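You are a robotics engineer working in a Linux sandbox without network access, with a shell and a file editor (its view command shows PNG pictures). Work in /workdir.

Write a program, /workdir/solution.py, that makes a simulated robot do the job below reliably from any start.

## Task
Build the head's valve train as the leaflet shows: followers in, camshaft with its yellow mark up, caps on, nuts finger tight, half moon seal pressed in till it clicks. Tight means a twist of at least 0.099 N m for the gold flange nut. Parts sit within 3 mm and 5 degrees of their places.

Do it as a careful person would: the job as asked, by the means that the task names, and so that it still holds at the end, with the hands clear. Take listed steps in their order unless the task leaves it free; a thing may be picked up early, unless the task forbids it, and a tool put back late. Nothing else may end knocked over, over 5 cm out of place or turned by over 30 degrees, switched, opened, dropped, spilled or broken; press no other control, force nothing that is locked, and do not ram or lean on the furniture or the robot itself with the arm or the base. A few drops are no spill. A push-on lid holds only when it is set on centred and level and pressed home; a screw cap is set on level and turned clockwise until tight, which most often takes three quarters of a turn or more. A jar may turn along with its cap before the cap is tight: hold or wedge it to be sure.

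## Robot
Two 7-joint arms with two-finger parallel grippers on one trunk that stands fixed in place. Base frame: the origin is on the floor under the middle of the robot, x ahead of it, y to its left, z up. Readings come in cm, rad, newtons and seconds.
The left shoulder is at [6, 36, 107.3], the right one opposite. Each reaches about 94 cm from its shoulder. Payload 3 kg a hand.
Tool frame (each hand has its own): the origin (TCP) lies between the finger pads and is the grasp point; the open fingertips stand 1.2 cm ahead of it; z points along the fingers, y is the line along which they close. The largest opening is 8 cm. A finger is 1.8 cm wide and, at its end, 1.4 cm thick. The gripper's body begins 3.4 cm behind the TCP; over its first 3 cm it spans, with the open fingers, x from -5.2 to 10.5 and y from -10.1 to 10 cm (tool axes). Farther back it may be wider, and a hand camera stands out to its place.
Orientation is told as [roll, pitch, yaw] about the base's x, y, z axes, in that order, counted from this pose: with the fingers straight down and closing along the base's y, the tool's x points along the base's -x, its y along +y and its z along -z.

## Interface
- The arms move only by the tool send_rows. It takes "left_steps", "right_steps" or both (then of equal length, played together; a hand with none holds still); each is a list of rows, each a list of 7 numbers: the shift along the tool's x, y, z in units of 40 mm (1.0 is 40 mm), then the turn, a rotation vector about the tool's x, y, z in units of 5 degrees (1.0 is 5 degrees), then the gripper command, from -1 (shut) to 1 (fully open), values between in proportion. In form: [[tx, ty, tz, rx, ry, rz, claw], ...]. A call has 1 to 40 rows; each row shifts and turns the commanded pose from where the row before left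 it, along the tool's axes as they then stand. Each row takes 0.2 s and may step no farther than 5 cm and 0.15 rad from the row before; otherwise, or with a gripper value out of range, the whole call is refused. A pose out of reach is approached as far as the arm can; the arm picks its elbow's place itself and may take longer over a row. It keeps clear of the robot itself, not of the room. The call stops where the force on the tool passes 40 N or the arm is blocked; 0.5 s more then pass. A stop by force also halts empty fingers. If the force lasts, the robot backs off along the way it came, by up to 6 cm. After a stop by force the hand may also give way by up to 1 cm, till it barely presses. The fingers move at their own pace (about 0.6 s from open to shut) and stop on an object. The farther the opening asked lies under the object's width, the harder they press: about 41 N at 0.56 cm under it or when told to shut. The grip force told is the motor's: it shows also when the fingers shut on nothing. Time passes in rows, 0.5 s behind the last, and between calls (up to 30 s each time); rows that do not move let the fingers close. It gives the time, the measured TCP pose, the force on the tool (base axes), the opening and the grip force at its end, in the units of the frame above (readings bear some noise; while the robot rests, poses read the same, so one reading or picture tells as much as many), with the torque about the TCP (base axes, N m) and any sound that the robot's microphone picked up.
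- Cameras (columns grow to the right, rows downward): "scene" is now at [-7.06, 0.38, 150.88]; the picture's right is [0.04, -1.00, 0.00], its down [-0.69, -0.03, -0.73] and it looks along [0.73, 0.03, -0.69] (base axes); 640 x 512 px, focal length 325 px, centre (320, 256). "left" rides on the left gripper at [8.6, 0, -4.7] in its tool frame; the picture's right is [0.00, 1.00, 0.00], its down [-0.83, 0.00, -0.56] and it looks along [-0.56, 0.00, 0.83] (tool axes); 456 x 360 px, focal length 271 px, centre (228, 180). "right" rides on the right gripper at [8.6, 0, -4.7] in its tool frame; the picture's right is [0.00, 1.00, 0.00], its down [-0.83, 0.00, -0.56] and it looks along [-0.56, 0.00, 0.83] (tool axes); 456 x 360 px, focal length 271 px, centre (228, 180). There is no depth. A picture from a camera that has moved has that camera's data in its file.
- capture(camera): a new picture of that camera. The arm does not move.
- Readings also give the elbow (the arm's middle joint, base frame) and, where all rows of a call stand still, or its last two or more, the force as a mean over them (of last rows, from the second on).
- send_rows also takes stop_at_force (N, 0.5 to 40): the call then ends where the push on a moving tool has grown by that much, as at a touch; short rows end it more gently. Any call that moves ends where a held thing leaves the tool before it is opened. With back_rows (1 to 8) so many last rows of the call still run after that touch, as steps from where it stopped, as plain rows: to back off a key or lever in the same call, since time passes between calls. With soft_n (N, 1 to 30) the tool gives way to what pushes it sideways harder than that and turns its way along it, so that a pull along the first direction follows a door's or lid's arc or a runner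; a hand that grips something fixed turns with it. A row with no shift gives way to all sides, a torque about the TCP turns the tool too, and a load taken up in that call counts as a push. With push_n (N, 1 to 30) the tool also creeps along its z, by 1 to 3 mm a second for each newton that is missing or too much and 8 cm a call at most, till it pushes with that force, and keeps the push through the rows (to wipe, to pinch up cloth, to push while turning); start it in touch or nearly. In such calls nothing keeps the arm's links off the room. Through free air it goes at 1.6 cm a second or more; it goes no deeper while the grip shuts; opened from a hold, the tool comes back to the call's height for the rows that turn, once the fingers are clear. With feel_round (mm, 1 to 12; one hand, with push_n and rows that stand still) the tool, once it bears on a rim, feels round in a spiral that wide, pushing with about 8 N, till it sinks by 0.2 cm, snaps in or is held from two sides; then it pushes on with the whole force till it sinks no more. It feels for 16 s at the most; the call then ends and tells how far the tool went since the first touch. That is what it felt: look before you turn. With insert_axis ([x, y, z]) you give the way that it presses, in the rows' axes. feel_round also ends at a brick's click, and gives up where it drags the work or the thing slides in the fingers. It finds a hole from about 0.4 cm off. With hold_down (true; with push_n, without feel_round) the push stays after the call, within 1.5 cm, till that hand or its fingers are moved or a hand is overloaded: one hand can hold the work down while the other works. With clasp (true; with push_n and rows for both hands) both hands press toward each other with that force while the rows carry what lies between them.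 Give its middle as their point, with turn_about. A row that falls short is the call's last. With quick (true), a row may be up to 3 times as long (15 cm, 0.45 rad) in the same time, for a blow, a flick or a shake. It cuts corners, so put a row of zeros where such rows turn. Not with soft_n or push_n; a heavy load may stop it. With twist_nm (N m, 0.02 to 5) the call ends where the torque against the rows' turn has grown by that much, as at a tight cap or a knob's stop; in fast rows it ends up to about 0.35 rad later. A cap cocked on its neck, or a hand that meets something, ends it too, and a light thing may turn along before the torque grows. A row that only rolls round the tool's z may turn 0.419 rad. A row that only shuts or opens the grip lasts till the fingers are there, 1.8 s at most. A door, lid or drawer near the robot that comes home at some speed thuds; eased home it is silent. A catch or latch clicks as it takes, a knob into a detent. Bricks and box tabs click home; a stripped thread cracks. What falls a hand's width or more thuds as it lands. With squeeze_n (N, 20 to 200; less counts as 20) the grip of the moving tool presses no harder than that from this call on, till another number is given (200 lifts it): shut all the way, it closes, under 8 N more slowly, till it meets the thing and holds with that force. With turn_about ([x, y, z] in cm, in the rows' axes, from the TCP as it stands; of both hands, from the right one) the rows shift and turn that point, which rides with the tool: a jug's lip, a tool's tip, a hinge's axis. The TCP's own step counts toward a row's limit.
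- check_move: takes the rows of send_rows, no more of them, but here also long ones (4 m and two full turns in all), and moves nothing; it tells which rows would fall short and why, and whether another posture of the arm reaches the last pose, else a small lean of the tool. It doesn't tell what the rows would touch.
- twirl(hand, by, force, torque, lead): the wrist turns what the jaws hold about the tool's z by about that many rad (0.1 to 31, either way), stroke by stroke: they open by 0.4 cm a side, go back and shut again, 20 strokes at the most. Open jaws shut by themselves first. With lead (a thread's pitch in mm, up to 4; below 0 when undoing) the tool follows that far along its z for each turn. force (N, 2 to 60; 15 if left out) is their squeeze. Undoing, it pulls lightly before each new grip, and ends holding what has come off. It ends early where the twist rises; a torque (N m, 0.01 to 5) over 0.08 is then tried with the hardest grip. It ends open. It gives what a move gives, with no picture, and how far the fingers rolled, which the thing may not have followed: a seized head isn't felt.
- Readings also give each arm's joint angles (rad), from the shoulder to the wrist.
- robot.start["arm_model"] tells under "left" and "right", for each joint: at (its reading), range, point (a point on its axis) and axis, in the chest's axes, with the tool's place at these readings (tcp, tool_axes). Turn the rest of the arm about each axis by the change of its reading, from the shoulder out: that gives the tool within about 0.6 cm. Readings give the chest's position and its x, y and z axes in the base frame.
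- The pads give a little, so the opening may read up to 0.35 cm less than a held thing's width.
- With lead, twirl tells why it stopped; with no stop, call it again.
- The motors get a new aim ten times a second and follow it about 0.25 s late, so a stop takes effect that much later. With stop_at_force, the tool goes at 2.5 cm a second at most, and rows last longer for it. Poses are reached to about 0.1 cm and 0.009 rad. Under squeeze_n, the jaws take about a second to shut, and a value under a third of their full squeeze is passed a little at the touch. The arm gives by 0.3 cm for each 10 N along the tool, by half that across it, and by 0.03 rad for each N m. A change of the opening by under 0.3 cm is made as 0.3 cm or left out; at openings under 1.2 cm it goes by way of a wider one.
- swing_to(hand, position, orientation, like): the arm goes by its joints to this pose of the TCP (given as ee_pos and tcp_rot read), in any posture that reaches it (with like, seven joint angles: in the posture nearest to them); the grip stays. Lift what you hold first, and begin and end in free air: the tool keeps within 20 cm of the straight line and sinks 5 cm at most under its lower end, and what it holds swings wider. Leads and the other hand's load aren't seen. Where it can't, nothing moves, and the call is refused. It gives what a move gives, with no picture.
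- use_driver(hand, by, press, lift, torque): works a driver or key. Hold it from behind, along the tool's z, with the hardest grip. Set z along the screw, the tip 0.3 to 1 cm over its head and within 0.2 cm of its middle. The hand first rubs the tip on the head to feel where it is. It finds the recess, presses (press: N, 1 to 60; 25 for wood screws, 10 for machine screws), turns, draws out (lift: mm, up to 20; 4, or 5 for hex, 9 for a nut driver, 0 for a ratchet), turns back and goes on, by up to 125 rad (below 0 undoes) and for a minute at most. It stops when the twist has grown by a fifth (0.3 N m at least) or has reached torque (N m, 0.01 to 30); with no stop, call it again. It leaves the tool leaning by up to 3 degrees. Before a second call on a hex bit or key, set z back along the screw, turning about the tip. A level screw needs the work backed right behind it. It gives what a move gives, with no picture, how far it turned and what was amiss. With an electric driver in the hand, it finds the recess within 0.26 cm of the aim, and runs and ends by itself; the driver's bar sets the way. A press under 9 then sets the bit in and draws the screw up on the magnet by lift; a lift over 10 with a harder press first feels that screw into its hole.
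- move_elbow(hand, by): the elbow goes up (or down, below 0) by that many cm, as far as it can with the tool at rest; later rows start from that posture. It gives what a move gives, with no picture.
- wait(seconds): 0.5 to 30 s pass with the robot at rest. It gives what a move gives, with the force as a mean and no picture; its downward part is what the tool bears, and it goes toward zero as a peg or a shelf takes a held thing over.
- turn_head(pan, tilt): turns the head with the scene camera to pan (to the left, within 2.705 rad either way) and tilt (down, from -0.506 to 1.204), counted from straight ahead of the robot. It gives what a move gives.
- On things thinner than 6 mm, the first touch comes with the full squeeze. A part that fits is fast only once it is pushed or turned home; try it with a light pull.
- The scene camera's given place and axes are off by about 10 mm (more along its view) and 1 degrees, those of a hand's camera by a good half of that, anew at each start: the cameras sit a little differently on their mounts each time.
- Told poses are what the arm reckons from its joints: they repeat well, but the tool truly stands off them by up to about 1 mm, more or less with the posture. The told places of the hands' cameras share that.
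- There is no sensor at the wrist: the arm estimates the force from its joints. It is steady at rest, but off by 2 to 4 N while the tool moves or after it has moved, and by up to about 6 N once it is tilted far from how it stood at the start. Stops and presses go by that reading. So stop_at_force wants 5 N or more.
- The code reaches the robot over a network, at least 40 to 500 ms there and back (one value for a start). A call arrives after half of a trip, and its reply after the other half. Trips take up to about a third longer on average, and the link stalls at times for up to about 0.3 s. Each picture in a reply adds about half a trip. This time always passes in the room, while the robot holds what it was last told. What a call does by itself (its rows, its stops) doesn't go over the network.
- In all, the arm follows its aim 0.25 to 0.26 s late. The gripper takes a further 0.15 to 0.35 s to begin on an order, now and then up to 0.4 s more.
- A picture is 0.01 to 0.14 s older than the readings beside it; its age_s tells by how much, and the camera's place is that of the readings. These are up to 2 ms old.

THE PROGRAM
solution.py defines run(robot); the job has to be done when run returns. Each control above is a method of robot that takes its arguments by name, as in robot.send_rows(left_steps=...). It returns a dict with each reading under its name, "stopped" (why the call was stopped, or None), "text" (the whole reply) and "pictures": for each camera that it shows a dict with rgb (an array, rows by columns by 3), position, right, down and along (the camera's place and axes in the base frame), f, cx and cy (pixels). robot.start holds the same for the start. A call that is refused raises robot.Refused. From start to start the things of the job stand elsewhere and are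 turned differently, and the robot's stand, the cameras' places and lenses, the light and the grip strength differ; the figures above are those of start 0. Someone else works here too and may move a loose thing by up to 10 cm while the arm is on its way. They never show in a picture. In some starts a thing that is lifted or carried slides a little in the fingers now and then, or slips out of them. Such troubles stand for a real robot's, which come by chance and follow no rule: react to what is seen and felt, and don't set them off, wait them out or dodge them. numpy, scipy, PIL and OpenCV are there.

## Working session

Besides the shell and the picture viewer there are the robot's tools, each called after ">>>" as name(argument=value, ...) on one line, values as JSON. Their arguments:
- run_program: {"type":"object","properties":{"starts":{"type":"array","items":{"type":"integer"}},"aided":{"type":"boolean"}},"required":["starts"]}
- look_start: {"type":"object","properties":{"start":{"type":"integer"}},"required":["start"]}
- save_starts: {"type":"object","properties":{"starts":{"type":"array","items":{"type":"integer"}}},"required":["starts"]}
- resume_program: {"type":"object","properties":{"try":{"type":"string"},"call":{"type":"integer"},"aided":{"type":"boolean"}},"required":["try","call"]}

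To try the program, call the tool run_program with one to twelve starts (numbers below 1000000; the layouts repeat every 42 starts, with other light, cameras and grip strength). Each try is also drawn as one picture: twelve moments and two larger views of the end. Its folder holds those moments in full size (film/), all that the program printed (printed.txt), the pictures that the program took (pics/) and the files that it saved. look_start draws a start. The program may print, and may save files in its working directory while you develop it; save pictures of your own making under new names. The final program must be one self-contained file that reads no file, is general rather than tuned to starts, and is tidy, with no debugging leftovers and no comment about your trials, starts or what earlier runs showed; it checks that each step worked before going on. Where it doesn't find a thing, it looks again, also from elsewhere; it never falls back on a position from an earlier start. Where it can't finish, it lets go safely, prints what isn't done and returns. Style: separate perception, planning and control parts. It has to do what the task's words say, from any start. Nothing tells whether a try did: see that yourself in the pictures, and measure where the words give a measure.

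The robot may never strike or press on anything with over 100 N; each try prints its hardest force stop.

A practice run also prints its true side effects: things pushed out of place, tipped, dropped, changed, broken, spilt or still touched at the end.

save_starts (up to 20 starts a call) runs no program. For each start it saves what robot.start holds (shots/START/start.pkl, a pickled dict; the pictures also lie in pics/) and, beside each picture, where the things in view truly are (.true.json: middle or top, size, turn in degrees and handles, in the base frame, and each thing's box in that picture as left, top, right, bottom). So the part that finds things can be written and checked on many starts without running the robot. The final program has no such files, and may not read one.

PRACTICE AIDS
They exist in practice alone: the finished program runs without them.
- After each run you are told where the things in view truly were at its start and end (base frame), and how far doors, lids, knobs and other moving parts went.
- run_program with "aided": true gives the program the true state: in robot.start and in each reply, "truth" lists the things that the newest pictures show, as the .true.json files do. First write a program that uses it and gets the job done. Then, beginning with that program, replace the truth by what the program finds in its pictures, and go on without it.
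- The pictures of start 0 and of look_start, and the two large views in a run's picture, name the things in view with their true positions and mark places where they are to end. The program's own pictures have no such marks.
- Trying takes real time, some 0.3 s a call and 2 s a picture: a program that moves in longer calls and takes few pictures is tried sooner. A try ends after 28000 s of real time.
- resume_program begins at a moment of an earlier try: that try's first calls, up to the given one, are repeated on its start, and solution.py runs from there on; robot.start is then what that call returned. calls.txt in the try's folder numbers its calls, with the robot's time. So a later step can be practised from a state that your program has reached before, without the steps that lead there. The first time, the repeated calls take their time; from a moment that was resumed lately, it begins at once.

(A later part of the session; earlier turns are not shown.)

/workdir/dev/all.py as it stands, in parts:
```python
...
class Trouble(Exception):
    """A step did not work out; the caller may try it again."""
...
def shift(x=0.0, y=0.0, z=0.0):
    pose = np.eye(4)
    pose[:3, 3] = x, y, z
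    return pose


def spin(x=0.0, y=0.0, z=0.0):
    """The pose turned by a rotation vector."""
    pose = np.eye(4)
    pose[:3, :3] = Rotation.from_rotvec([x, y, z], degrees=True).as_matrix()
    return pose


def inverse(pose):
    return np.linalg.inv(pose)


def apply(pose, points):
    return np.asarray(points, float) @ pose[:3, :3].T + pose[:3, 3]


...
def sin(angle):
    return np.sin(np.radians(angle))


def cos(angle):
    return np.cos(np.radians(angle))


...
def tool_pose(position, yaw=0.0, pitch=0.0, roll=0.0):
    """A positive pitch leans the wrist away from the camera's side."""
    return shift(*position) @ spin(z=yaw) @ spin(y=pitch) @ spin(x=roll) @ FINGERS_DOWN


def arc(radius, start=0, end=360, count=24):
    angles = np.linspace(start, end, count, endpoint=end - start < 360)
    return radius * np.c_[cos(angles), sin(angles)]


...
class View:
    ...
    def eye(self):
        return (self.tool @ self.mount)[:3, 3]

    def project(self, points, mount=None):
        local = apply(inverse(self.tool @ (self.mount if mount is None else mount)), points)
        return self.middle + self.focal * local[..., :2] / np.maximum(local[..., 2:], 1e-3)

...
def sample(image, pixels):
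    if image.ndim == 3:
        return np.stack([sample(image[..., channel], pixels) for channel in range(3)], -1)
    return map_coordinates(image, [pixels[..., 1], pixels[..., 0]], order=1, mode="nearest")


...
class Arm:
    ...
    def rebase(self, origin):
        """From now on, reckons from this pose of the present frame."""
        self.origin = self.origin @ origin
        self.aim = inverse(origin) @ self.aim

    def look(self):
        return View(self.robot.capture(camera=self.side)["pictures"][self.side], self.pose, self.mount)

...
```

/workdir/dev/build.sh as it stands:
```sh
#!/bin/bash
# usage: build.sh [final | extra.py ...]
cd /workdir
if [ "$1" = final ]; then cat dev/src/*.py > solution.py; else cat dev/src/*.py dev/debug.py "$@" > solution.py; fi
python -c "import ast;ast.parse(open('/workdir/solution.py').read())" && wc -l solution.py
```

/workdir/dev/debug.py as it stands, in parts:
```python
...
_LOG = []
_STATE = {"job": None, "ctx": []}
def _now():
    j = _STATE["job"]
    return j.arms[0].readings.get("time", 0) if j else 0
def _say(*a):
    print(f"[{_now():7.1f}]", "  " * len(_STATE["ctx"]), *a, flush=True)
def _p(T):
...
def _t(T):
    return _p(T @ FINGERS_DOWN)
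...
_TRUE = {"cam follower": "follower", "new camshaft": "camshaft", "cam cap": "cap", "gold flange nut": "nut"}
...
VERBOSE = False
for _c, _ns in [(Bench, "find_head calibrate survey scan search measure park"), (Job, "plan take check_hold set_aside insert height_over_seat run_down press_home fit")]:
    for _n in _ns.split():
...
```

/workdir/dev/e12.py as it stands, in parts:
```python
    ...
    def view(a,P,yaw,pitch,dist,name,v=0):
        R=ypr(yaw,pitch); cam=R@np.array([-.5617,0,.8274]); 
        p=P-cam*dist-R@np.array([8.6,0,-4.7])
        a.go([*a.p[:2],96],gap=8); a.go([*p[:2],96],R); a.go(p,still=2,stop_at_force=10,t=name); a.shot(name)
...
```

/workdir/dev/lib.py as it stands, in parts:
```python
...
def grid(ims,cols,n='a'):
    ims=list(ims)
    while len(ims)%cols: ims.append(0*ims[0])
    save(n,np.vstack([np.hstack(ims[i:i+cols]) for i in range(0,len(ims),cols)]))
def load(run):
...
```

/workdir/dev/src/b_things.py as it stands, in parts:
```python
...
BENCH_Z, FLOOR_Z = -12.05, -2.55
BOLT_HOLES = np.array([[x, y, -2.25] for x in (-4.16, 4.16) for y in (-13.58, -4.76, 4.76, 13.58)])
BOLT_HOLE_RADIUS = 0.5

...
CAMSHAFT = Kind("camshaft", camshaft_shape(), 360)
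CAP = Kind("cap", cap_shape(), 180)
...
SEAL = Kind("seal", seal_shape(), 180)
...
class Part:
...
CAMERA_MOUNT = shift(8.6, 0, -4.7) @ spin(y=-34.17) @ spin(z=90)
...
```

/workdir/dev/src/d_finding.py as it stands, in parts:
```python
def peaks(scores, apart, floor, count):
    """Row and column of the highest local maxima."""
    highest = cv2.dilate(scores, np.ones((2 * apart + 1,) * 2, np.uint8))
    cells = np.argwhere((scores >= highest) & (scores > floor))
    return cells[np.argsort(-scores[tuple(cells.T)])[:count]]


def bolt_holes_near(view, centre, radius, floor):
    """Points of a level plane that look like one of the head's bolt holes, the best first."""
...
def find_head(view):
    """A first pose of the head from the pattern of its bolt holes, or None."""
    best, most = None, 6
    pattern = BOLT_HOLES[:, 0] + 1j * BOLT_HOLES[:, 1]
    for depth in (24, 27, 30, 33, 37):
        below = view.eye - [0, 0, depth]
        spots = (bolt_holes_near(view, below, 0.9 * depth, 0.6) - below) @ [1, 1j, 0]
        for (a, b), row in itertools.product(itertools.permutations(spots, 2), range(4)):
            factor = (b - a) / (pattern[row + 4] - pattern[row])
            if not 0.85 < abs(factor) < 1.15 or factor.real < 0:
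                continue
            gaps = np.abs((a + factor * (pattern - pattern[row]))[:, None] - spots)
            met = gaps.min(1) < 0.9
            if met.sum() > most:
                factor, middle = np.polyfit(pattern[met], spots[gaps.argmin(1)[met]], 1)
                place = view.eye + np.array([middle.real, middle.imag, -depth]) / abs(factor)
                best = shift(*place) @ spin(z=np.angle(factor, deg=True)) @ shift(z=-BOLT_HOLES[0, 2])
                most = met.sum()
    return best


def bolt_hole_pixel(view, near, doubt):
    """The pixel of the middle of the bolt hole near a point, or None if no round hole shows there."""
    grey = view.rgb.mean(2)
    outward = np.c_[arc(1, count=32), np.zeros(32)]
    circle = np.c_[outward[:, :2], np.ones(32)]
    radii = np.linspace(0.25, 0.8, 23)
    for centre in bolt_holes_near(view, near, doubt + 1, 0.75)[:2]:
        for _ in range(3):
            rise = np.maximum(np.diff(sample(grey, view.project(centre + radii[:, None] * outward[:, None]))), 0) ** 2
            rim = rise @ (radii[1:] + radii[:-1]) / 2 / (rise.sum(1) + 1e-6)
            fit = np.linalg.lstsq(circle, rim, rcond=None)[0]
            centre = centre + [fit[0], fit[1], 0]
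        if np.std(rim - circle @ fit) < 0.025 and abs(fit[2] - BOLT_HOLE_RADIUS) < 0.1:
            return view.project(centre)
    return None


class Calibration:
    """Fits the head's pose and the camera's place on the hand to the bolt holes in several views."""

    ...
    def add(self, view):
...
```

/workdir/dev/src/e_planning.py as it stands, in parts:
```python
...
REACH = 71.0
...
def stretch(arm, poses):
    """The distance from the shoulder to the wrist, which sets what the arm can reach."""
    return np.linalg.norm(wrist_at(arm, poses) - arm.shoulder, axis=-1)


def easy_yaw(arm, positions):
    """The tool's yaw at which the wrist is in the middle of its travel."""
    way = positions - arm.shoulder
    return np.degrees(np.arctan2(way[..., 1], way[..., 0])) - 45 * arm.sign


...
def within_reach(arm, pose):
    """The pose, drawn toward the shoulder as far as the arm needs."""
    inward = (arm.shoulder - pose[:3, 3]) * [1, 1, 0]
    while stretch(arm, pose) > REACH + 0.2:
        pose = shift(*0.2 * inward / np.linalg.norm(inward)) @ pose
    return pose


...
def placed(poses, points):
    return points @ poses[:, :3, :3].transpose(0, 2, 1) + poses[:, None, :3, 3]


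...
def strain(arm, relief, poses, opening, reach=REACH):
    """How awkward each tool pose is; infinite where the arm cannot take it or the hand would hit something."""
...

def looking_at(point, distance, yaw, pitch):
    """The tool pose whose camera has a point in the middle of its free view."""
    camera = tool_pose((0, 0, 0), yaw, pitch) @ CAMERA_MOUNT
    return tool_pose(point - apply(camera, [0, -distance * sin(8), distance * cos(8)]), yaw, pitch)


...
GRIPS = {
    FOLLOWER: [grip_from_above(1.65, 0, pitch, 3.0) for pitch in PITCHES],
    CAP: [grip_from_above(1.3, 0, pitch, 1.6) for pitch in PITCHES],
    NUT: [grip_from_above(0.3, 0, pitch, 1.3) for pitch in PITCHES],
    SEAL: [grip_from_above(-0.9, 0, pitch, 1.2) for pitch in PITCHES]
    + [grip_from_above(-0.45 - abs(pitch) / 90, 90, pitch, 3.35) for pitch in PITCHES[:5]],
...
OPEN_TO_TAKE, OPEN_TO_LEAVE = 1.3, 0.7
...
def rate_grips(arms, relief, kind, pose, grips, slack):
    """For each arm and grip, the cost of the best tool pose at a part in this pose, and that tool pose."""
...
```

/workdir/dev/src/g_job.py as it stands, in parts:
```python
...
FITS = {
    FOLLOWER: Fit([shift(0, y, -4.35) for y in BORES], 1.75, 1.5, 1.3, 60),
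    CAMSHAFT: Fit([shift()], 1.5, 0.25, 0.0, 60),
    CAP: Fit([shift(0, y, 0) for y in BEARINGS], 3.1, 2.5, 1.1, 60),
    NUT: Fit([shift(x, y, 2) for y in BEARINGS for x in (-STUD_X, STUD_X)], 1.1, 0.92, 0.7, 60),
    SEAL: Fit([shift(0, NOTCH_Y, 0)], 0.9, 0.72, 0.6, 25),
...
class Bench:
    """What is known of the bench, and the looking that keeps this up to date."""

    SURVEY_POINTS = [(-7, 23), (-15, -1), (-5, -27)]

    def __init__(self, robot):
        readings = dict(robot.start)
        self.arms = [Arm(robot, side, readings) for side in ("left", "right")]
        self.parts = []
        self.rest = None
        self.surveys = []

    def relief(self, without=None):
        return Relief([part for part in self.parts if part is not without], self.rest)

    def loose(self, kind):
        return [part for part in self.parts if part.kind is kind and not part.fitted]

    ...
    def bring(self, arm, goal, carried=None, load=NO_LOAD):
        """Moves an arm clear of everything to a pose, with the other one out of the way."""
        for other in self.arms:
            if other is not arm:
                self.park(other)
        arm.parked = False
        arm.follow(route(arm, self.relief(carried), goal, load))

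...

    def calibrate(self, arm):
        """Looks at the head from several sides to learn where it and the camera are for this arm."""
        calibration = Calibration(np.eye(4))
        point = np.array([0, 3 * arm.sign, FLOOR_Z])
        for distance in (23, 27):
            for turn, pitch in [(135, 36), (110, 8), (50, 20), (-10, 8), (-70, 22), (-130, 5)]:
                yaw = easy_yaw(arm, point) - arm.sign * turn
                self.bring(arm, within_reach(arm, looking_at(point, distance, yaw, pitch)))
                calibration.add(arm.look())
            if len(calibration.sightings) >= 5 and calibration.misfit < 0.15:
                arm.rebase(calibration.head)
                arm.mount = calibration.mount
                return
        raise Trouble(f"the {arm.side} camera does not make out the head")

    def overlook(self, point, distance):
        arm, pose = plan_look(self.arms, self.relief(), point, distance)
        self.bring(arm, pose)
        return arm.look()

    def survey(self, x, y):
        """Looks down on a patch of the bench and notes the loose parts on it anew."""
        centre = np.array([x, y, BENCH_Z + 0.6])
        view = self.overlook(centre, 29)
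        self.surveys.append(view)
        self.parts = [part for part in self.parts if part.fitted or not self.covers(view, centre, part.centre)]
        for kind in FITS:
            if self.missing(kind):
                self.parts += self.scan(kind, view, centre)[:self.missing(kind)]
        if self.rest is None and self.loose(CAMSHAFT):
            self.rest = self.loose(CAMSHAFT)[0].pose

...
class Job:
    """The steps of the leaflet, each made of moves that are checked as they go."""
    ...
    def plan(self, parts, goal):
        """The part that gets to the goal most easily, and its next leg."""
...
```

```bash
cd /workdir; for d in runs/02[2-5]_*; do echo == $d; grep -v "park\|likeness" $d/printed.txt | cut -c1-330; done
```

```text
== runs/022_start0
[    0.0]  > find_head 
[   10.4]    look 0 right (64.28 -3.99 105.12 | -180.0 36.0 0.0)
[   10.4]  > calibrate right
[   13.1]    look 1 right (-7.45 -6.25 11.35 | -156.5 36.2 -0.2)
[   13.1]    calib 1 [5] head (0.09 -0.11 -0.21 | 0.2 0.0 0.0) mount (-0.00 0.00 -0.00 | -0.0 0.2 -0.4) misfit 0.036
[   15.6]    look 2 right (-0.70 -2.95 13.40 | 178.5 8.1 0.0)
[   15.6]    calib 2 [5, 4] head (0.18 -0.16 -0.26 | 0.1 0.0 0.0) mount (0.05 0.00 0.06 | 0.0 0.3 -0.2) misfit 0.044
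[   18.6]    look 3 right (-2.22 0.31 12.91 | 118.7 19.9 0.0)
[   18.6]    calib 3 [5, 4, 5] head (0.11 0.35 -0.69 | 0.1 0.0 0.0) mount (-0.45 -0.08 0.49 | -0.0 0.3 -0.1) misfit 0.046
[   21.8]    look 4 right (-3.30 -4.03 13.56 | 58.8 8.3 -0.1)
[   21.8]    calib 4 [5, 4, 5, 4] head (0.09 0.35 -0.69 | 0.4 0.0 0.0) mount (-0.43 -0.05 0.50 | -0.3 0.2 -0.0) misfit 0.046
[   24.9]    look 5 right (-7.53 -8.06 12.87 | -1.4 22.2 -0.0)
[   24.9]    calib 5 [5, 4, 5, 4, 3] head (0.09 0.34 -0.65 | 0.2 0.0 0.0) mount (-0.37 -0.02 0.47 | -0.1 0.1 -0.0) misfit 0.059
[   27.9]    look 6 right (-1.20 -3.32 13.41 | -61.4 5.1 -0.1)
[   27.9]    calib 6 [5, 4, 5, 4, 3, 4] head (0.10 0.35 -0.64 | 0.3 0.0 0.0) mount (-0.39 -0.04 0.46 | -0.2 0.1 -0.1) misfit 0.063
[   27.9]  > calibrate left
[   38.1]    look 7 left (-7.30 6.38 11.38 | 155.1 36.0 -0.1)
[   38.1]    calib 1 [4] head (0.49 0.95 0.37 | 0.3 0.0 0.0) mount (0.02 0.00 0.01 | 0.0 -0.1 0.2) misfit 0.025
[   40.5]    look 8 left (-0.67 2.96 13.43 | -179.8 8.1 0.3)
[   40.5]    calib 2 [4, 4] head (0.29 1.22 0.09 | 0.3 0.0 0.0) mount (-0.15 0.28 0.27 | 0.1 -0.1 0.1) misfit 0.026
[   43.6]    look 9 left (-3.43 0.26 12.91 | -119.7 19.9 0.1)
[   43.6]    calib 3 [4, 4, 4] head (0.11 0.33 -0.70 | 0.3 0.0 0.0) mount (0.75 0.07 1.05 | 0.0 -0.1 0.0) misfit 0.042
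[   46.8]    look 10 left (-4.37 4.67 13.57 | -59.7 8.1 -0.1)
[   46.8]    calib 4 [4, 4, 4, 3] head (0.08 0.36 -0.70 | 0.1 0.0 0.0) mount (0.73 0.11 1.06 | 0.3 -0.2 0.1) misfit 0.044
[   49.9]    look 11 left (-8.32 8.64 12.84 | 0.3 22.1 0.3)
[   52.9]    look 12 left (-2.09 3.76 13.48 | 60.2 4.9 -0.2)
[   52.9]    calib 5 [4, 4, 4, 3, 3] head (0.10 0.36 -0.72 | 0.1 0.0 0.0) mount (0.81 0.11 1.07 | 0.3 -0.4 0.1) misfit 0.044
[   52.9]  > survey -7 23
[   58.6]    look 13 left (-6.93 11.81 7.20 | -90.3 42.2 -0.4)
[   58.6]    > scan follower view13 [ -7.    23.   -11.45]
[   58.6]    < scan [follower(-15.04 22.31 -11.18 | 14.2 0.0 0.0), follower(-14.58 28.69 -11.50 | 14.2 0.0 0.0), follower(-9.07 21.83 -11.40 | 14.2 0.0 0.0), follower(-3.07 21.24 -11.23 | 14.2 0.0 0.0), follower(-8.50 28.08 -11.41 | 0.0 0.0 0.0), follower(-2.48 27.47 -11.32 | 14.2 0.0 0.0)] cpu 0.8
[   58.6]    > scan camshaft view13 [ -7.    23.   -11.45]
[   58.6]    < scan [] cpu 8.8
[   58.6]    > scan cap view13 [ -7.    23.   -11.45]
[   58.6]    < scan [] cpu 1.8
[   58.6]    > scan nut view13 [ -7.    23.   -11.45]
[   58.6]    < scan [] cpu 0.7
[   58.6]    > scan seal view13 [ -7.    23.   -11.45]
[   58.6]    < scan [seal(-6.86 35.09 -10.76 | 93.7 0.0 0.0)] cpu 1.1
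[   58.6]  > survey -15 -1
[   74.4]    look 14 left (-20.65 -10.66 7.24 | -120.0 41.9 0.1)
[   74.4]    > scan camshaft view14 [-15.    -1.   -11.45]
[   74.4]    < scan [camshaft(-15.09 1.16 -7.71 | 0.4 0.0 0.0), camshaft(-15.08 1.15 -7.67 | -179.7 0.0 0.0)] cpu 5.9
[   74.4]    > scan cap view14 [-15.    -1.   -11.45]
[   74.4]    < scan [] cpu 1.8
[   74.4]    > scan nut view14 [-15.    -1.   -11.45]
[   74.4]    < scan [] cpu 0.7
[   74.4]  > survey -5 -27
[   85.8]    look 15 left (-16.11 -26.96 7.26 | -179.8 42.1 0.1)
[   85.8]    > scan cap view15 [ -5.   -27.   -11.45]
[   85.8]    < scan [cap(-8.79 -26.65 -11.36 | 88.1 0.0 0.0), cap(-4.30 -26.81 -11.10 | 88.0 0.0 0.0), cap(0.39 -26.94 -11.33 | 88.0 0.0 0.0), cap(-1.47 -29.34 -12.48 | 177.9 0.0 0.0)] cpu 2.1
[   85.8]    > scan nut view15 [ -5.   -27.   -11.45]
[   85.8]    < scan [nut(-13.36 -26.54 -10.99 | -1.5 0.0 0.0), nut(-13.50 -30.93 -10.83 | -0.4 0.0 0.0), nut(-17.76 -26.43 -10.49 | -0.9 0.0 0.0), nut(-17.66 -22.09 -10.62 | -0.9 0.0 0.0), nut(-13.24 -22.17 -10.89 | 42.1 0.0 0.0)] cpu 1.0
not done: 6 x follower
not done: 1 x camshaft
not done: 3 x cap
not done: 6 x nut
not done: 1 x seal
[   94.3]  END cpu 28.178985794
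== runs/022_start16
[    0.0]  > find_head 
[   10.8]    look 0 right (64.21 -3.94 105.01 | -179.9 35.9 0.2)
[   21.5]    look 1 right (62.25 -23.97 105.15 | 179.9 36.1 0.0)
[   21.5]  > calibrate right
[   24.6]    look 2 right (-8.10 -2.60 11.25 | 177.7 35.8 -0.2)
[   24.6]    calib 1 [5] head (-0.23 -0.29 -0.07 | 0.1 0.0 0.0) mount (-0.01 -0.00 -0.00 | -0.0 0.4 -0.3) misfit 0.044
[   28.8]    look 3 right (-0.66 -2.73 13.46 | 152.6 8.0 -0.1)
[   28.8]    calib 2 [5, 5] head (-0.10 -0.81 -0.55 | 0.1 0.0 0.0) mount (0.46 -0.06 0.51 | -0.0 0.5 -0.1) misfit 0.028
[   31.7]    look 4 right (-0.19 1.08 12.95 | 92.6 20.2 0.2)
[   31.7]    calib 3 [5, 5, 4] head (0.03 -0.52 -0.82 | 0.1 0.0 0.0) mount (0.16 -0.16 0.78 | -0.0 0.5 -0.1) misfit 0.055
[   34.5]    look 5 right (0.60 -2.60 13.42 | 32.5 7.9 -0.1)
[   34.5]    calib 4 [5, 5, 4, 3] head (0.04 -0.55 -0.77 | 0.2 0.0 0.0) mount (0.19 -0.17 0.72 | -0.1 0.5 -0.1) misfit 0.049
[   37.5]    look 6 right (4.05 -5.13 12.78 | -27.7 22.0 0.0)
[   37.5]    calib 5 [5, 5, 4, 3, 5] head (0.05 -0.55 -0.78 | 0.1 0.0 0.0) mount (0.23 -0.18 0.73 | -0.1 0.3 -0.1) misfit 0.066
[   40.5]    look 7 right (-0.02 -2.82 13.51 | -87.4 5.2 -0.0)
[   40.5]    calib 6 [5, 5, 4, 3, 5, 3] head (0.05 -0.55 -0.80 | 0.1 0.0 0.0) mount (0.24 -0.20 0.74 | -0.1 0.3 -0.1) misfit 0.060
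[   40.5]  > calibrate left
[   52.6]    look 8 left (-5.34 9.12 11.25 | 130.6 36.0 -0.1)
[   54.8]    look 9 left (-5.76 9.20 13.48 | 155.4 8.0 0.1)
[   57.6]    look 10 left (-9.84 9.04 12.96 | -144.6 20.0 -0.1)
[   60.5]    look 11 left (-9.22 13.30 13.44 | -84.5 7.8 0.0)
[   63.3]    look 12 left (-11.32 18.45 12.82 | -24.5 22.2 0.1)
[   66.2]    look 13 left (-7.54 11.60 13.50 | 35.5 5.0 0.0)
[   74.3]    look 14 left (-5.69 9.64 15.26 | 130.5 36.2 0.0)
[   74.3]    calib 1 [3] head (0.46 -0.45 -1.53 | 0.2 0.0 0.0) mount (0.00 0.01 -0.03 | -0.0 0.3 0.3) misfit 0.027
[   76.5]    look 15 left (-5.76 10.03 17.27 | 155.3 7.9 0.2)
[   76.5]    calib 2 [3, 4] head (-0.27 -0.55 -0.98 | 0.4 0.0 0.0) mount (0.58 0.44 -0.60 | -0.1 0.4 0.4) misfit 0.020
[   79.4]    look 16 left (-9.95 9.84 16.89 | -144.5 20.1 -0.1)
[   79.4]    calib 3 [3, 4, 5] head (-0.04 -0.30 -0.68 | 0.3 0.0 0.0) mount (0.26 0.47 -0.91 | -0.1 0.3 0.4) misfit 0.032
[   82.4]    look 17 left (-9.19 14.20 17.27 | -84.5 8.1 -0.1)
[   82.4]    calib 4 [3, 4, 5, 3] head (-0.03 -0.28 -0.67 | 0.3 0.0 0.0) mount (0.23 0.53 -0.90 | -0.1 0.3 0.5) misfit 0.027
[   85.3]    look 18 left (-11.89 19.01 16.77 | -24.5 22.1 0.3)
[   88.1]    look 19 left (-9.03 11.33 17.19 | 35.6 4.9 -0.1)
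stopped: the left camera does not make out the head
not done: 6 x follower
not done: 1 x camshaft
not done: 3 x cap
not done: 6 x nut
not done: 1 x seal
[   93.2]  END cpu 4.361996608
== runs/022_start20
[    0.0]  > find_head 
[   10.4]    look 0 right (64.29 -4.00 105.25 | 179.9 36.2 -0.1)
[   21.3]    look 1 right (62.35 -23.97 105.18 | 179.9 35.9 0.0)
[   21.3]  > calibrate right
[   24.0]    look 2 right (-8.00 -4.40 11.24 | -170.8 36.1 -0.1)
[   24.0]    calib 1 [4] head (0.13 -0.18 -0.24 | 0.1 0.0 0.0) mount (-0.00 0.00 -0.00 | -0.0 0.4 0.1) misfit 0.014
[   26.5]    look 3 right (-0.61 -2.75 13.42 | 164.9 8.0 0.1)
[   26.5]    calib 2 [4, 4] head (0.13 -0.34 -0.42 | 0.2 0.0 0.0) mount (0.15 0.03 0.19 | -0.1 0.4 0.1) misfit 0.017
[   29.5]    look 4 right (-1.01 0.86 13.03 | 104.8 20.0 0.3)
[   29.5]    calib 3 [4, 4, 5] head (0.16 0.02 -0.72 | 0.2 0.0 0.0) mount (-0.21 0.03 0.49 | -0.1 0.4 0.2) misfit 0.028
[   32.6]    look 5 right (0.47 -2.52 13.44 | 44.5 8.0 -0.1)
[   32.6]    calib 4 [4, 4, 5, 4] head (0.15 0.02 -0.71 | 0.4 0.0 0.0) mount (-0.18 0.05 0.49 | -0.3 0.4 0.3) misfit 0.043
[   35.7]    look 6 right (-2.94 -5.26 12.77 | -15.3 21.9 0.1)
[   35.7]    calib 5 [4, 4, 5, 4, 4] head (0.13 0.02 -0.66 | 0.3 0.0 0.0) mount (-0.14 0.05 0.43 | -0.3 0.3 0.2) misfit 0.046
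[   38.9]    look 7 right (-0.01 -2.85 13.49 | -75.5 5.1 0.1)
[   38.9]    calib 6 [4, 4, 5, 4, 4, 4] head (0.13 0.01 -0.62 | 0.4 0.0 0.0) mount (-0.14 0.04 0.39 | -0.3 0.3 0.2) misfit 0.048
[   38.9]  > calibrate left
[   49.2]    look 8 left (-6.53 7.69 11.29 | 143.9 36.1 -0.1)
[   51.6]    look 9 left (-7.79 8.40 13.51 | 169.0 8.2 0.0)
[   54.6]    look 10 left (-11.73 7.18 13.03 | -130.8 19.9 -0.0)
[   57.6]    look 11 left (-11.94 11.34 13.43 | -71.2 8.3 0.1)
[   60.6]    look 12 left (-15.38 15.98 12.80 | -11.2 21.9 -0.1)
[   63.6]    look 13 left (-10.13 10.20 13.46 | 48.8 5.3 0.0)
[   72.0]    look 14 left (-7.09 8.15 15.15 | 144.1 35.8 0.1)
[   72.0]    calib 1 [4] head (-0.01 -0.17 -0.76 | 1.0 0.0 0.0) mount (-0.00 0.00 -0.01 | 0.0 -0.1 -0.3) misfit 0.028
[   74.5]    look 15 left (-8.06 9.09 17.25 | 169.0 8.1 0.2)
[   77.5]    look 16 left (-11.90 7.83 16.91 | -130.7 20.2 -0.2)
[   77.5]    calib 2 [4, 5] head (0.07 0.06 -0.74 | 1.0 0.0 0.0) mount (-0.19 0.26 0.04 | 0.0 -0.2 0.1) misfit 0.034
[   80.7]    look 17 left (-12.31 12.37 17.20 | -71.1 8.1 0.3)
[   83.7]    look 18 left (-15.94 16.27 16.85 | -11.2 21.9 0.1)
[   86.7]    look 19 left (-11.27 9.45 17.17 | 49.0 5.2 0.0)
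stopped: the left camera does not make out the head
not done: 6 x follower
not done: 1 x camshaft
not done: 3 x cap
not done: 6 x nut
not done: 1 x seal
[   91.7]  END cpu 3.810302462
== runs/022_start7
[    0.0]  > find_head 
[   10.6]    look 0 right (64.16 -3.99 105.19 | -179.9 35.9 0.2)
[   21.5]    look 1 right (62.36 -23.96 105.20 | 179.7 36.1 -0.2)
[   32.3]    look 2 right (52.31 -40.06 105.16 | -179.8 36.3 0.2)
[   43.1]    look 3 left (62.29 20.07 105.15 | -180.0 36.0 -0.2)
[   43.1]  > calibrate left
[   46.0]    look 4 left (-7.66 5.46 11.25 | 162.3 36.2 0.2)
[   46.0]    calib 1 [4] head (-0.25 -0.30 -0.24 | 0.1 0.0 0.0) mount (-0.01 -0.00 -0.00 | -0.0 0.3 -0.4) misfit 0.021
[   48.4]    look 5 left (-0.69 2.87 13.47 | -172.8 7.8 0.2)
[   51.4]    look 6 left (-1.57 -0.73 12.95 | -112.3 20.2 0.1)
[   51.4]    calib 2 [4, 5] head (-0.48 0.21 -0.34 | 0.4 0.0 0.0) mount (-0.30 0.38 0.07 | -0.3 0.1 -0.5) misfit 0.063
[   54.5]    look 7 left (-1.49 3.10 13.44 | -52.8 8.0 -0.1)
[   57.6]    look 8 left (-5.81 6.61 12.86 | 7.5 22.1 0.1)
[   60.6]    look 9 left (-0.08 2.84 13.38 | 67.3 5.2 0.1)
[   60.6]    calib 3 [4, 5, 3] head (-0.46 0.16 -0.60 | 0.5 0.0 0.0) mount (-0.29 0.34 0.35 | -0.4 0.1 -0.5) misfit 0.043
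[   69.0]    look 10 left (-8.38 5.62 15.23 | 162.2 35.9 -0.2)
[   69.0]    calib 4 [4, 5, 3, 4] head (-0.46 0.16 -0.62 | 0.5 0.0 0.0) mount (-0.29 0.34 0.37 | -0.4 0.1 -0.5) misfit 0.036
[   71.6]    look 11 left (0.51 3.03 17.23 | -172.7 8.1 -0.1)
[   74.7]    look 12 left (-1.37 -0.30 16.89 | -112.8 19.9 -0.1)
[   74.7]    calib 5 [4, 5, 3, 4, 4] head (-0.46 0.17 -0.65 | 0.5 0.0 0.0) mount (-0.28 0.31 0.40 | -0.4 0.1 -0.5) misfit 0.044
[   78.0]    look 13 left (-2.05 4.02 17.27 | -52.7 7.8 0.2)
[   78.0]    calib 6 [4, 5, 3, 4, 4, 4] head (-0.46 0.17 -0.66 | 0.4 0.0 0.0) mount (-0.29 0.32 0.42 | -0.3 0.1 -0.5) misfit 0.045
[   81.3]    look 14 left (-6.73 6.83 16.85 | 7.5 22.2 0.2)
[   81.3]    calib 7 [4, 5, 3, 4, 4, 4, 4] head (-0.49 0.18 -0.60 | 0.3 0.0 0.0) mount (-0.29 0.36 0.35 | -0.2 0.1 -0.5) misfit 0.051
[   84.7]    look 15 left (-0.64 1.50 17.27 | 67.0 4.9 -0.1)
[   84.7]    calib 8 [4, 5, 3, 4, 4, 4, 4, 3] head (-0.49 0.17 -0.61 | 0.3 0.0 0.0) mount (-0.29 0.34 0.38 | -0.2 0.1 -0.5) misfit 0.050
[   84.7]  > calibrate right
[   95.1]    look 16 right (-6.98 -7.07 11.17 | -150.2 35.9 0.0)
[   95.1]    calib 1 [4] head (-0.41 0.44 -0.30 | 0.6 0.0 0.0) mount (0.01 -0.00 -0.01 | 0.0 0.1 -0.2) misfit 0.013
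[   97.7]    look 17 right (-2.93 -4.37 13.42 | -175.1 8.0 -0.2)
[   97.7]    calib 2 [4, 5] head (-0.50 0.21 -0.54 | 0.5 0.0 0.0) mount (0.16 0.26 0.22 | 0.1 0.2 -0.1) misfit 0.031
[  100.8]    look 18 right (-7.03 -2.74 13.00 | 125.0 19.9 -0.1)
[  100.8]    calib 3 [4, 5, 4] head (-0.49 0.22 -0.55 | 0.6 0.0 0.0) mount (0.13 0.28 0.24 | 0.0 0.2 0.0) misfit 0.041
[  104.0]    look 19 right (-7.64 -7.03 13.49 | 64.9 8.2 0.0)
[  104.0]    calib 4 [4, 5, 4, 3] head (-0.51 0.20 -0.56 | 0.6 0.0 0.0) mount (0.16 0.32 0.27 | -0.0 0.2 0.1) misfit 0.044
[  107.3]    look 20 right (-11.32 -11.22 12.82 | 4.6 21.8 -0.3)
[  110.4]    look 21 right (-5.47 -5.99 13.45 | -55.2 5.2 -0.1)
[  110.4]    calib 5 [4, 5, 4, 3, 3] head (-0.51 0.19 -0.51 | 0.6 0.0 0.0) mount (0.18 0.31 0.21 | -0.0 0.2 0.0) misfit 0.046
[  110.4]  > survey -5 -27
[  113.8]    look 22 right (-4.97 -38.16 7.21 | -90.1 41.9 0.0)
[  113.8]    > scan follower view22 [ -5.   -27.   -11.45]
[  113.8]    < scan [] cpu 0.7
[  113.8]    > scan camshaft view22 [ -5.   -27.   -11.45]
[  113.8]    < scan [] cpu 8.0
[  113.8]    > scan cap view22 [ -5.   -27.   -11.45]
[  113.8]    < scan [cap(-5.98 -26.18 -11.32 | 89.3 0.0 0.0), cap(-1.38 -26.18 -11.42 | 89.1 0.0 0.0), cap(-10.56 -26.18 -11.21 | 89.4 0.0 0.0), cap(-3.66 -28.26 -12.55 | -0.3 0.0 0.0), cap(-8.50 -28.17 -12.69 | -1.0 0.0 0.0), cap(-8.43 -23.15 -12.58 | -1.0 0.0 0.0), cap(-3.61 -23.25 -12.46 | -0.4 0.0 0.0)] cpu 1.3
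[  113.8]    > scan nut view22 [ -5.   -27.   -11.45]
[  113.8]    < scan [nut(-15.07 -26.13 -11.21 | 53.1 0.0 0.0), nut(-14.82 -30.67 -10.49 | 51.1 0.0 0.0), nut(-14.88 -21.80 -10.90 | 62.4 0.0 0.0), nut(-19.41 -26.19 -10.85 | 54.9 0.0 0.0), nut(-19.35 -30.57 -10.70 | 57.6 0.0 0.0), nut(-19.91 -21.35 -11.73 | 63.4 0.0 0.0)] cpu 0.6
[  113.8]    > scan seal view22 [ -5.   -27.   -11.45]
[  113.8]    < scan [seal(-1.54 -34.01 -9.55 | 172.6 0.0 0.0), seal(-3.06 -33.91 -9.33 | -2.0 0.0 0.0), seal(-1.45 -38.07 -9.74 | -0.2 0.0 0.0), seal(-22.00 -29.94 -10.98 | 89.9 0.0 0.0)] cpu 0.9
[  113.8]  > survey -15 -1
[  128.2]    look 23 right (-9.45 -10.62 7.22 | -60.4 42.0 -0.3)
[  128.2]    > scan follower view23 [-15.    -1.   -11.45]
[  128.2]    < scan [] cpu 0.5
[  128.2]    > scan camshaft view23 [-15.    -1.   -11.45]
[  128.2]    < scan [camshaft(-15.38 -0.16 -7.68 | 3.1 0.0 0.0), camshaft(-14.91 -9.65 -7.74 | -177.1 0.0 0.0)] cpu 6.1
[  128.2]  > survey -7 23
[  142.4]    look 24 left (-6.94 11.88 7.13 | -89.8 42.1 -0.1)
[  142.4]    > scan follower view24 [ -7.    23.   -11.45]
[  142.4]    < scan [follower(-14.86 20.68 -11.31 | 14.2 0.0 0.0), follower(-15.36 27.00 -11.55 | 14.2 0.0 0.0), follower(-8.86 21.09 -11.34 | 14.2 0.0 0.0), follower(-2.87 21.46 -11.22 | 0.0 0.0 0.0), follower(-9.25 27.26 -11.26 | 7.1 0.0 0.0), follower(-3.24 27.76 -11.47 | 14.2 0.0 0.0)] cpu 0.7
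not done: 6 x follower
not done: 1 x camshaft
not done: 3 x cap
not done: 6 x nut
not done: 1 x seal
[  146.7]  END cpu 25.363634091
```

```bash
cd /workdir && python - <<'EOF'
s=open('dev/debug.py').read()
s=s.replace('''    print(f"[{_now():7.1f}]", "  " * len(_STATE["ctx"]), *a, flush=True)''','''    _print(f"[{_now():7.1f}]", "  " * len(_STATE["ctx"]), *a, flush=True, file=_FILE)
_print, _FILE = print, open("log.txt", "w")
def print(*a):
    _say("PRINT", *a); _print(f"[{_now():.0f}]", *[str(x)[:700] for x in a])''')
s=s.replace('"find_head calibrate survey scan search measure park"','"find_head calibrate survey scan search measure"')
open('dev/debug.py','w').write(s)
EOF
cat > /tmp/t.py <<'EOF'
exec(open('/workdir/dev/lib.py').read())
L=load('022_start20')
ims=[]
for i in (8,9,10,12,13,15):
    v=L['V'][i]; im=cv2.resize(v.rgb,None,fx=1.15,fy=1.15,interpolation=cv2.INTER_CUBIC); ims.append(im)
grid(ims,3)
EOF
python /tmp/t.py
```

```text
(no output)
```

View /workdir/view/a.png

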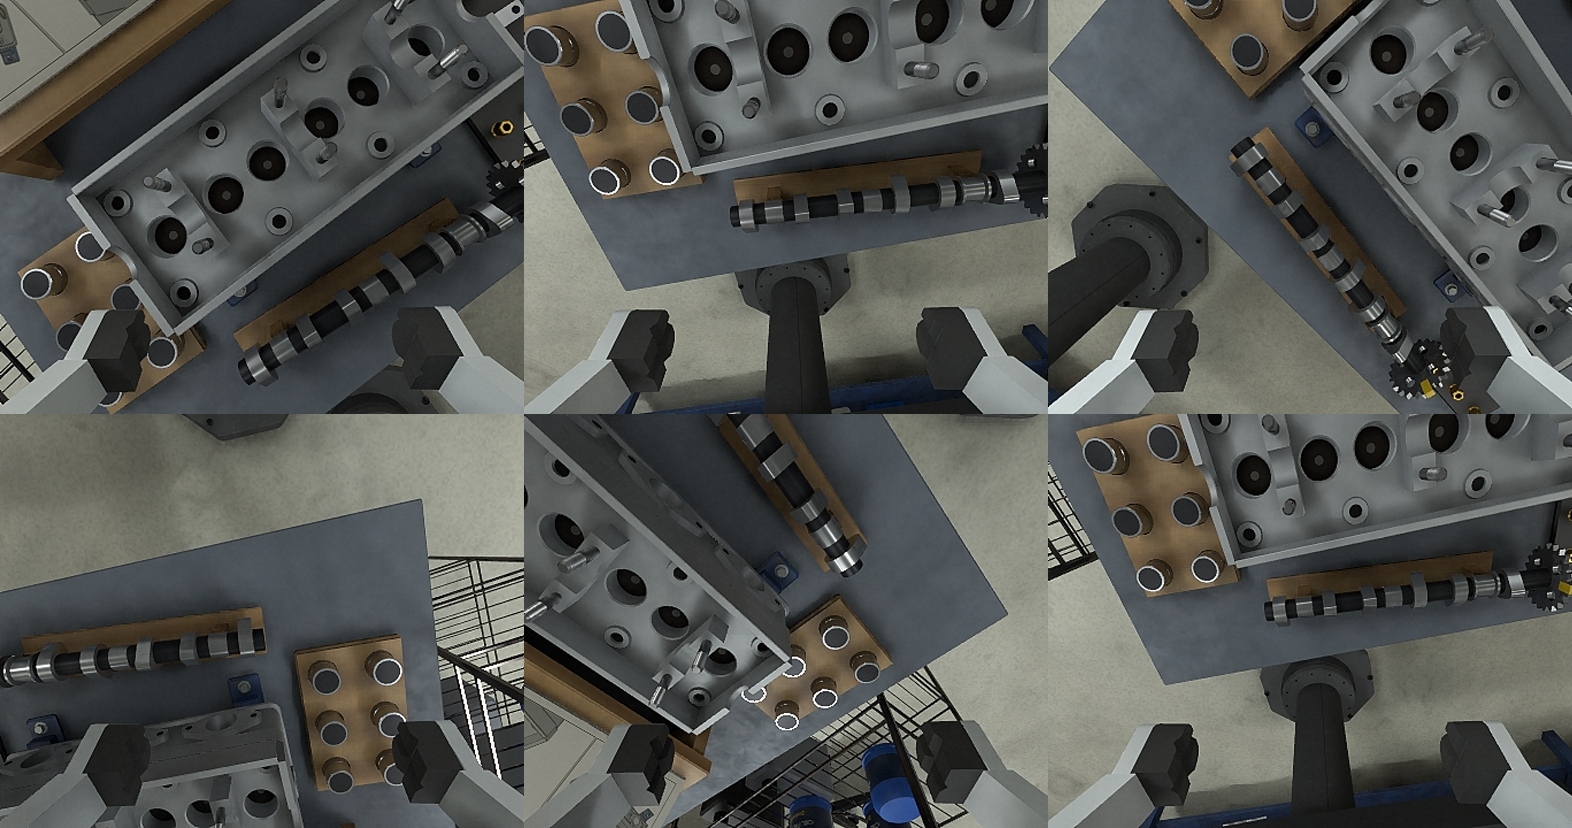

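```bash
cd /workdir && cat > /tmp/t.py <<'EOF'
exec(open('/workdir/dev/lib.py').read())
ims=[]
for run,i in [('022_start20',8),('022_start20',2),('022_start7',4),('022_start0',7)]:
  L=load(run); view=L['V'][i]
  grey = view.rgb.mean(2)
  outward = np.c_[arc(1, count=32), np.zeros(32)]
  circle = np.c_[outward[:, :2], np.ones(32)]
  radii = np.linspace(0.25, 0.8, 23)
  for h in BOLT_HOLES:
    c=bolt_holes_near(view,h,4,.6); txt='none'; centre=h
    if len(c):
        centre=c[0]
        for _ in range(3):
            rise = np.maximum(np.diff(sample(grey, view.project(centre + radii[:, None] * outward[:, None]))), 0) ** 2
            rim = rise @ (radii[1:] + radii[:-1]) / 2 / (rise.sum(1) + 1e-6)
            fit = np.linalg.lstsq(circle, rim, rcond=None)[0]
            centre = centre + [fit[0], fit[1], 0]
        txt=f'{np.std(rim - circle @ fit):.3f} {fit[2]:.2f} {len(bolt_holes_near(view,h,4,.75))} {np.linalg.norm(centre-h):.1f}'
    im=view.plan(centre,1.5,60)[0]; im=np.ascontiguousarray(im); cv2.putText(im,txt,(2,12),0,.42,(255,255,0),1); ims.append(im)
grid(ims,8)
EOF
python /tmp/t.py
```

```text
(no output)
```

View /workdir/view/a.png

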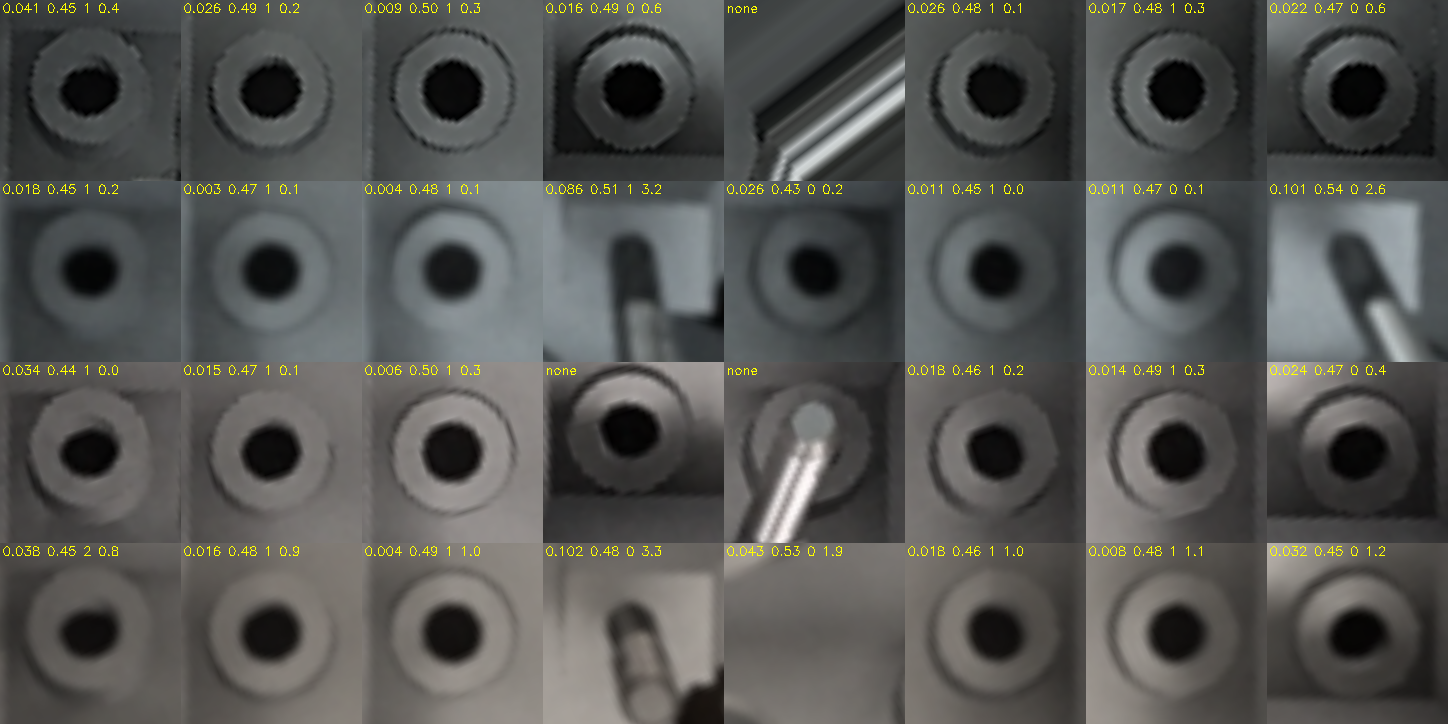

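```bash
cd /workdir && cat > dev/ed.py <<'EOF'
import re
def sub(f,a,b):
    import glob
    p=glob.glob('/workdir/dev/src/'+f+'*')[0]; s=open(p).read(); assert s.count(a)==1,(f,s.count(a),a); open(p,'w').write(s.replace(a,b))
def redef(f,name,new,indent=0):
    """replace def/class `name` (at given indent) by new text"""
    import glob
    p=glob.glob('/workdir/dev/src/'+f+'*')[0]; L=open(p).read().split('\n'); pad=' '*indent
    idx=[i for i,l in enumerate(L) if re.match(pad+r'(def|class) '+name+r'\b',l)]; assert len(idx)==1,(name,idx)
    i=idx[0]; j=i+1
    while j<len(L) and (not L[j].strip() or L[j].startswith(pad+' ')): j+=1
    while not L[j-1].strip(): j-=1
    while L[i-1].startswith(pad+'@'): i-=1
    if new: L[i:j]=new.strip('\n').split('\n')
    else:
        while j<len(L) and not L[j].strip(): j+=1
        del L[i:j]
    open(p,'w').write('\n'.join(L))
EOF
python - <<'EOF'
exec(open('/workdir/dev/ed.py').read())
redef('d_','bolt_holes_near','''
def bolt_holes_near(view, centre, radius):
    """Points of a level plane that look like one of the head's bolt holes, the best first."""
    scale = 10
    colours, points, shown = view.plan(centre, radius, scale)
    distance = np.hypot(*np.mgrid[-8:9, -8:9]) / scale
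    template = np.clip((distance - BOLT_HOLE_RADIUS) * 6 + 0.5, 0, 1).astype(np.float32)
    scores = np.pad(cv2.matchTemplate(np.log(colours.mean(2) + 10), template, cv2.TM_CCOEFF_NORMED), 8) * shown
    return points[tuple(peaks(scores, 8, 0.65, 40).T)]
''')
sub('d_',"0.9 * depth, 0.6)","0.9 * depth)")
redef('d_','bolt_hole_pixel','''
def bolt_hole_pixel(view, near, doubt):
    """The pixel of the middle of the bolt hole near a point, or None if no round hole shows there."""
    grey = view.rgb.mean(2)
    outward = np.c_[arc(1, count=32), np.zeros(32)]
    circle = np.c_[outward[:, :2], np.ones(32)]
    radii = np.linspace(0.2, 0.8, 25)
    for centre in bolt_holes_near(view, near, doubt + 1)[:3]:
        for _ in range(4):
            spokes = sample(grey, view.project(centre + radii[:, None] * outward[:, None]))
            rise = np.maximum(np.diff(np.sqrt(spokes + 5)), 0) ** 2
            rim = rise @ (radii[1:] + radii[:-1]) / 2 / (rise.sum(1) + 1e-6)
            fit = np.linalg.lstsq(circle, rim, rcond=None)[0]
            centre = centre + [fit[0], fit[1], 0]
        dark = spokes[:, -1].min() > 1.3 * spokes[:, 0].mean()
        if dark and np.std(rim - circle @ fit) < 0.045 and abs(fit[2] - BOLT_HOLE_RADIUS) < 0.09:
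            return view.project(centre)
    return None
''')
sub('b_',"BOLT_HOLE_RADIUS = 0.5","BOLT_HOLE_RADIUS = 0.46")
redef('e_','looking_at','''
def looking_at(point, distance, yaw, pitch, roll=0):
    """The tool pose whose camera has a point in the middle of its free view."""
    tool = tool_pose((0, 0, 0), yaw, pitch, roll)
    return shift(*point - apply(tool @ CAMERA_MOUNT, [0, -distance * sin(8), distance * cos(8)])) @ tool


def plan_head_look(arm, relief, turn, pitch):
    """A tool pose with about this turn of the wrist and this pitch that shows many bolt holes, or None."""
    choices = np.array(list(itertools.product((0, -5, 5, -10, 10), (22, 26), range(-5, 56, 10), range(-30, 31, 15))))
    yaw = easy_yaw(arm, np.zeros(3)) - arm.sign * turn
    poses = np.array([looking_at([0, y, FLOOR_Z], distance, yaw, *lean) for y, distance, *lean in choices])
    cameras = poses @ CAMERA_MOUNT
    across, down, depth = np.moveaxis(placed(inverse(cameras), BOLT_HOLES), -1, 0)
    sights = cameras[:, None, :3, 3] - BOLT_HOLES
    steep = sights[..., 2] > cos(36) * np.linalg.norm(sights, axis=2)
    shown = np.sum(steep & (np.abs(across / depth) < 0.75) & (np.abs(down / depth + 0.13) < 0.44), 1)
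    costs = strain(arm, relief, shift(z=-3) @ poses, 8) + np.abs(choices[:, 2:] - [pitch, 0]) @ [0.12, 0.04] - shown
    costs[(shown < 3) | (stretch(arm, poses) > REACH)] = np.inf
    return poses[costs.argmin()] if np.isfinite(costs.min()) else None
''')
redef('g_','calibrate','''
    def calibrate(self, arm):
        """Looks at the head from several sides to learn where it and the camera are for this arm."""
        calibration = Calibration(np.eye(4))
        for turn, pitch in [(135, 45), (100, 5), (55, 35), (5, 5), (-45, 35), (-95, 15), (-135, 35), (-20, 25),
                            (75, 15), (120, 25), (140, 5)]:
            pose = plan_head_look(arm, self.relief(), turn, pitch)
            if pose is not None:
                self.bring(arm, pose)
                calibration.add(arm.look())
            if len(calibration.sightings) >= 6:
                break
        if len(calibration.sightings) < 4 or calibration.misfit > 0.2:
            raise Trouble(f"the {arm.side} camera does not make out the head")
        arm.rebase(calibration.head)
        arm.mount = calibration.mount
''',4)
sub('g_',"SURVEY_POINTS = [(-7, 23), (-15, -1), (-5, -27)]","SURVEY_POINTS = [(-7, 23), (-15, -1), (-13, -26), (4, -26)]")
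sub('g_',"self.overlook(centre, 29)","self.overlook(centre, 27)")
EOF
cat > dev/x_data.py <<'EOF'
def _b(self):
    b=self.bench
    b.find_head()
    for arm in sorted(self.arms, key=lambda arm: arm.parked): b.calibrate(arm)
    T={}
    def note(v):
        for t in v.truth or []:
            if t['name'] in _TRUE: T[(t['name'],tuple(t['centre']))]=t
    _STATE['ctx'].append('survey')
    for x,y in b.SURVEY_POINTS[::-1 if self.arms[0].parked else 1]:
        note(b.overlook(np.array([x,y,BENCH_Z+.6]),27))
    _STATE['ctx'].pop()
    o=inverse(self.arms[1].origin)
    for t in T.values():
        k={q.name:q for q in FITS}[_TRUE[t['name']]]
        yaw=t['yaw']+{'follower':0,'camshaft':90,'cap':90,'nut':90}[k.name]
        b.parts.append(Part(k,o@shift(*t['centre'])@spin(z=yaw)@shift(*-k.shape.centre)))
    b.rest=b.loose(CAMSHAFT)[0].pose
    caps=sorted(b.loose(CAP),key=lambda p:p.pose[0,3]); d=caps[2].pose[:3,3]-caps[0].pose[:3,3]; d/=np.linalg.norm(d)
    b.parts.append(Part(SEAL,shift(*(caps[1].pose[:3,3]+11.1*d)[:2],74.58-84.05)@spin(z=np.degrees(np.arctan2(d[1],d[0])))))
    for k in FITS:
        parts=sorted(b.loose(k),key=lambda p:p.pose[0,3])
        for part in ([parts[0],parts[-1]] if len(parts)>1 else parts):
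            _STATE['ctx'].append(k.name)
            if k is CAMSHAFT:
                for y in (3,-11): b.overlook(apply(part.pose,[0,y,0]),19)
            else:
                costs,tools=rate_grips(self.arms,b.relief(part),k,part.pose,GRIPS[k],OPEN_TO_TAKE)
                i=costs.argmin(); arm=self.arms[i//len(GRIPS[k])]
                _say('take',k.name,arm.side,costs[i],_t(tools[i]))
                if np.isfinite(costs[i]):
                    arm.opening=min(8,GRIPS[k][i%len(GRIPS[k])].width+2.8)
                    for h in (9,3.5):
                        b.bring(arm,within_reach(arm,shift(z=h)@tools[i])); arm.look(); _LOG[-1]['target']=part.pose
            _STATE['ctx'].pop()
    for k in FITS: self.done+=[k]*6
Job.build=_b
EOF
dev/build.sh dev/x_data.py
```

```text
1527 solution.py
```

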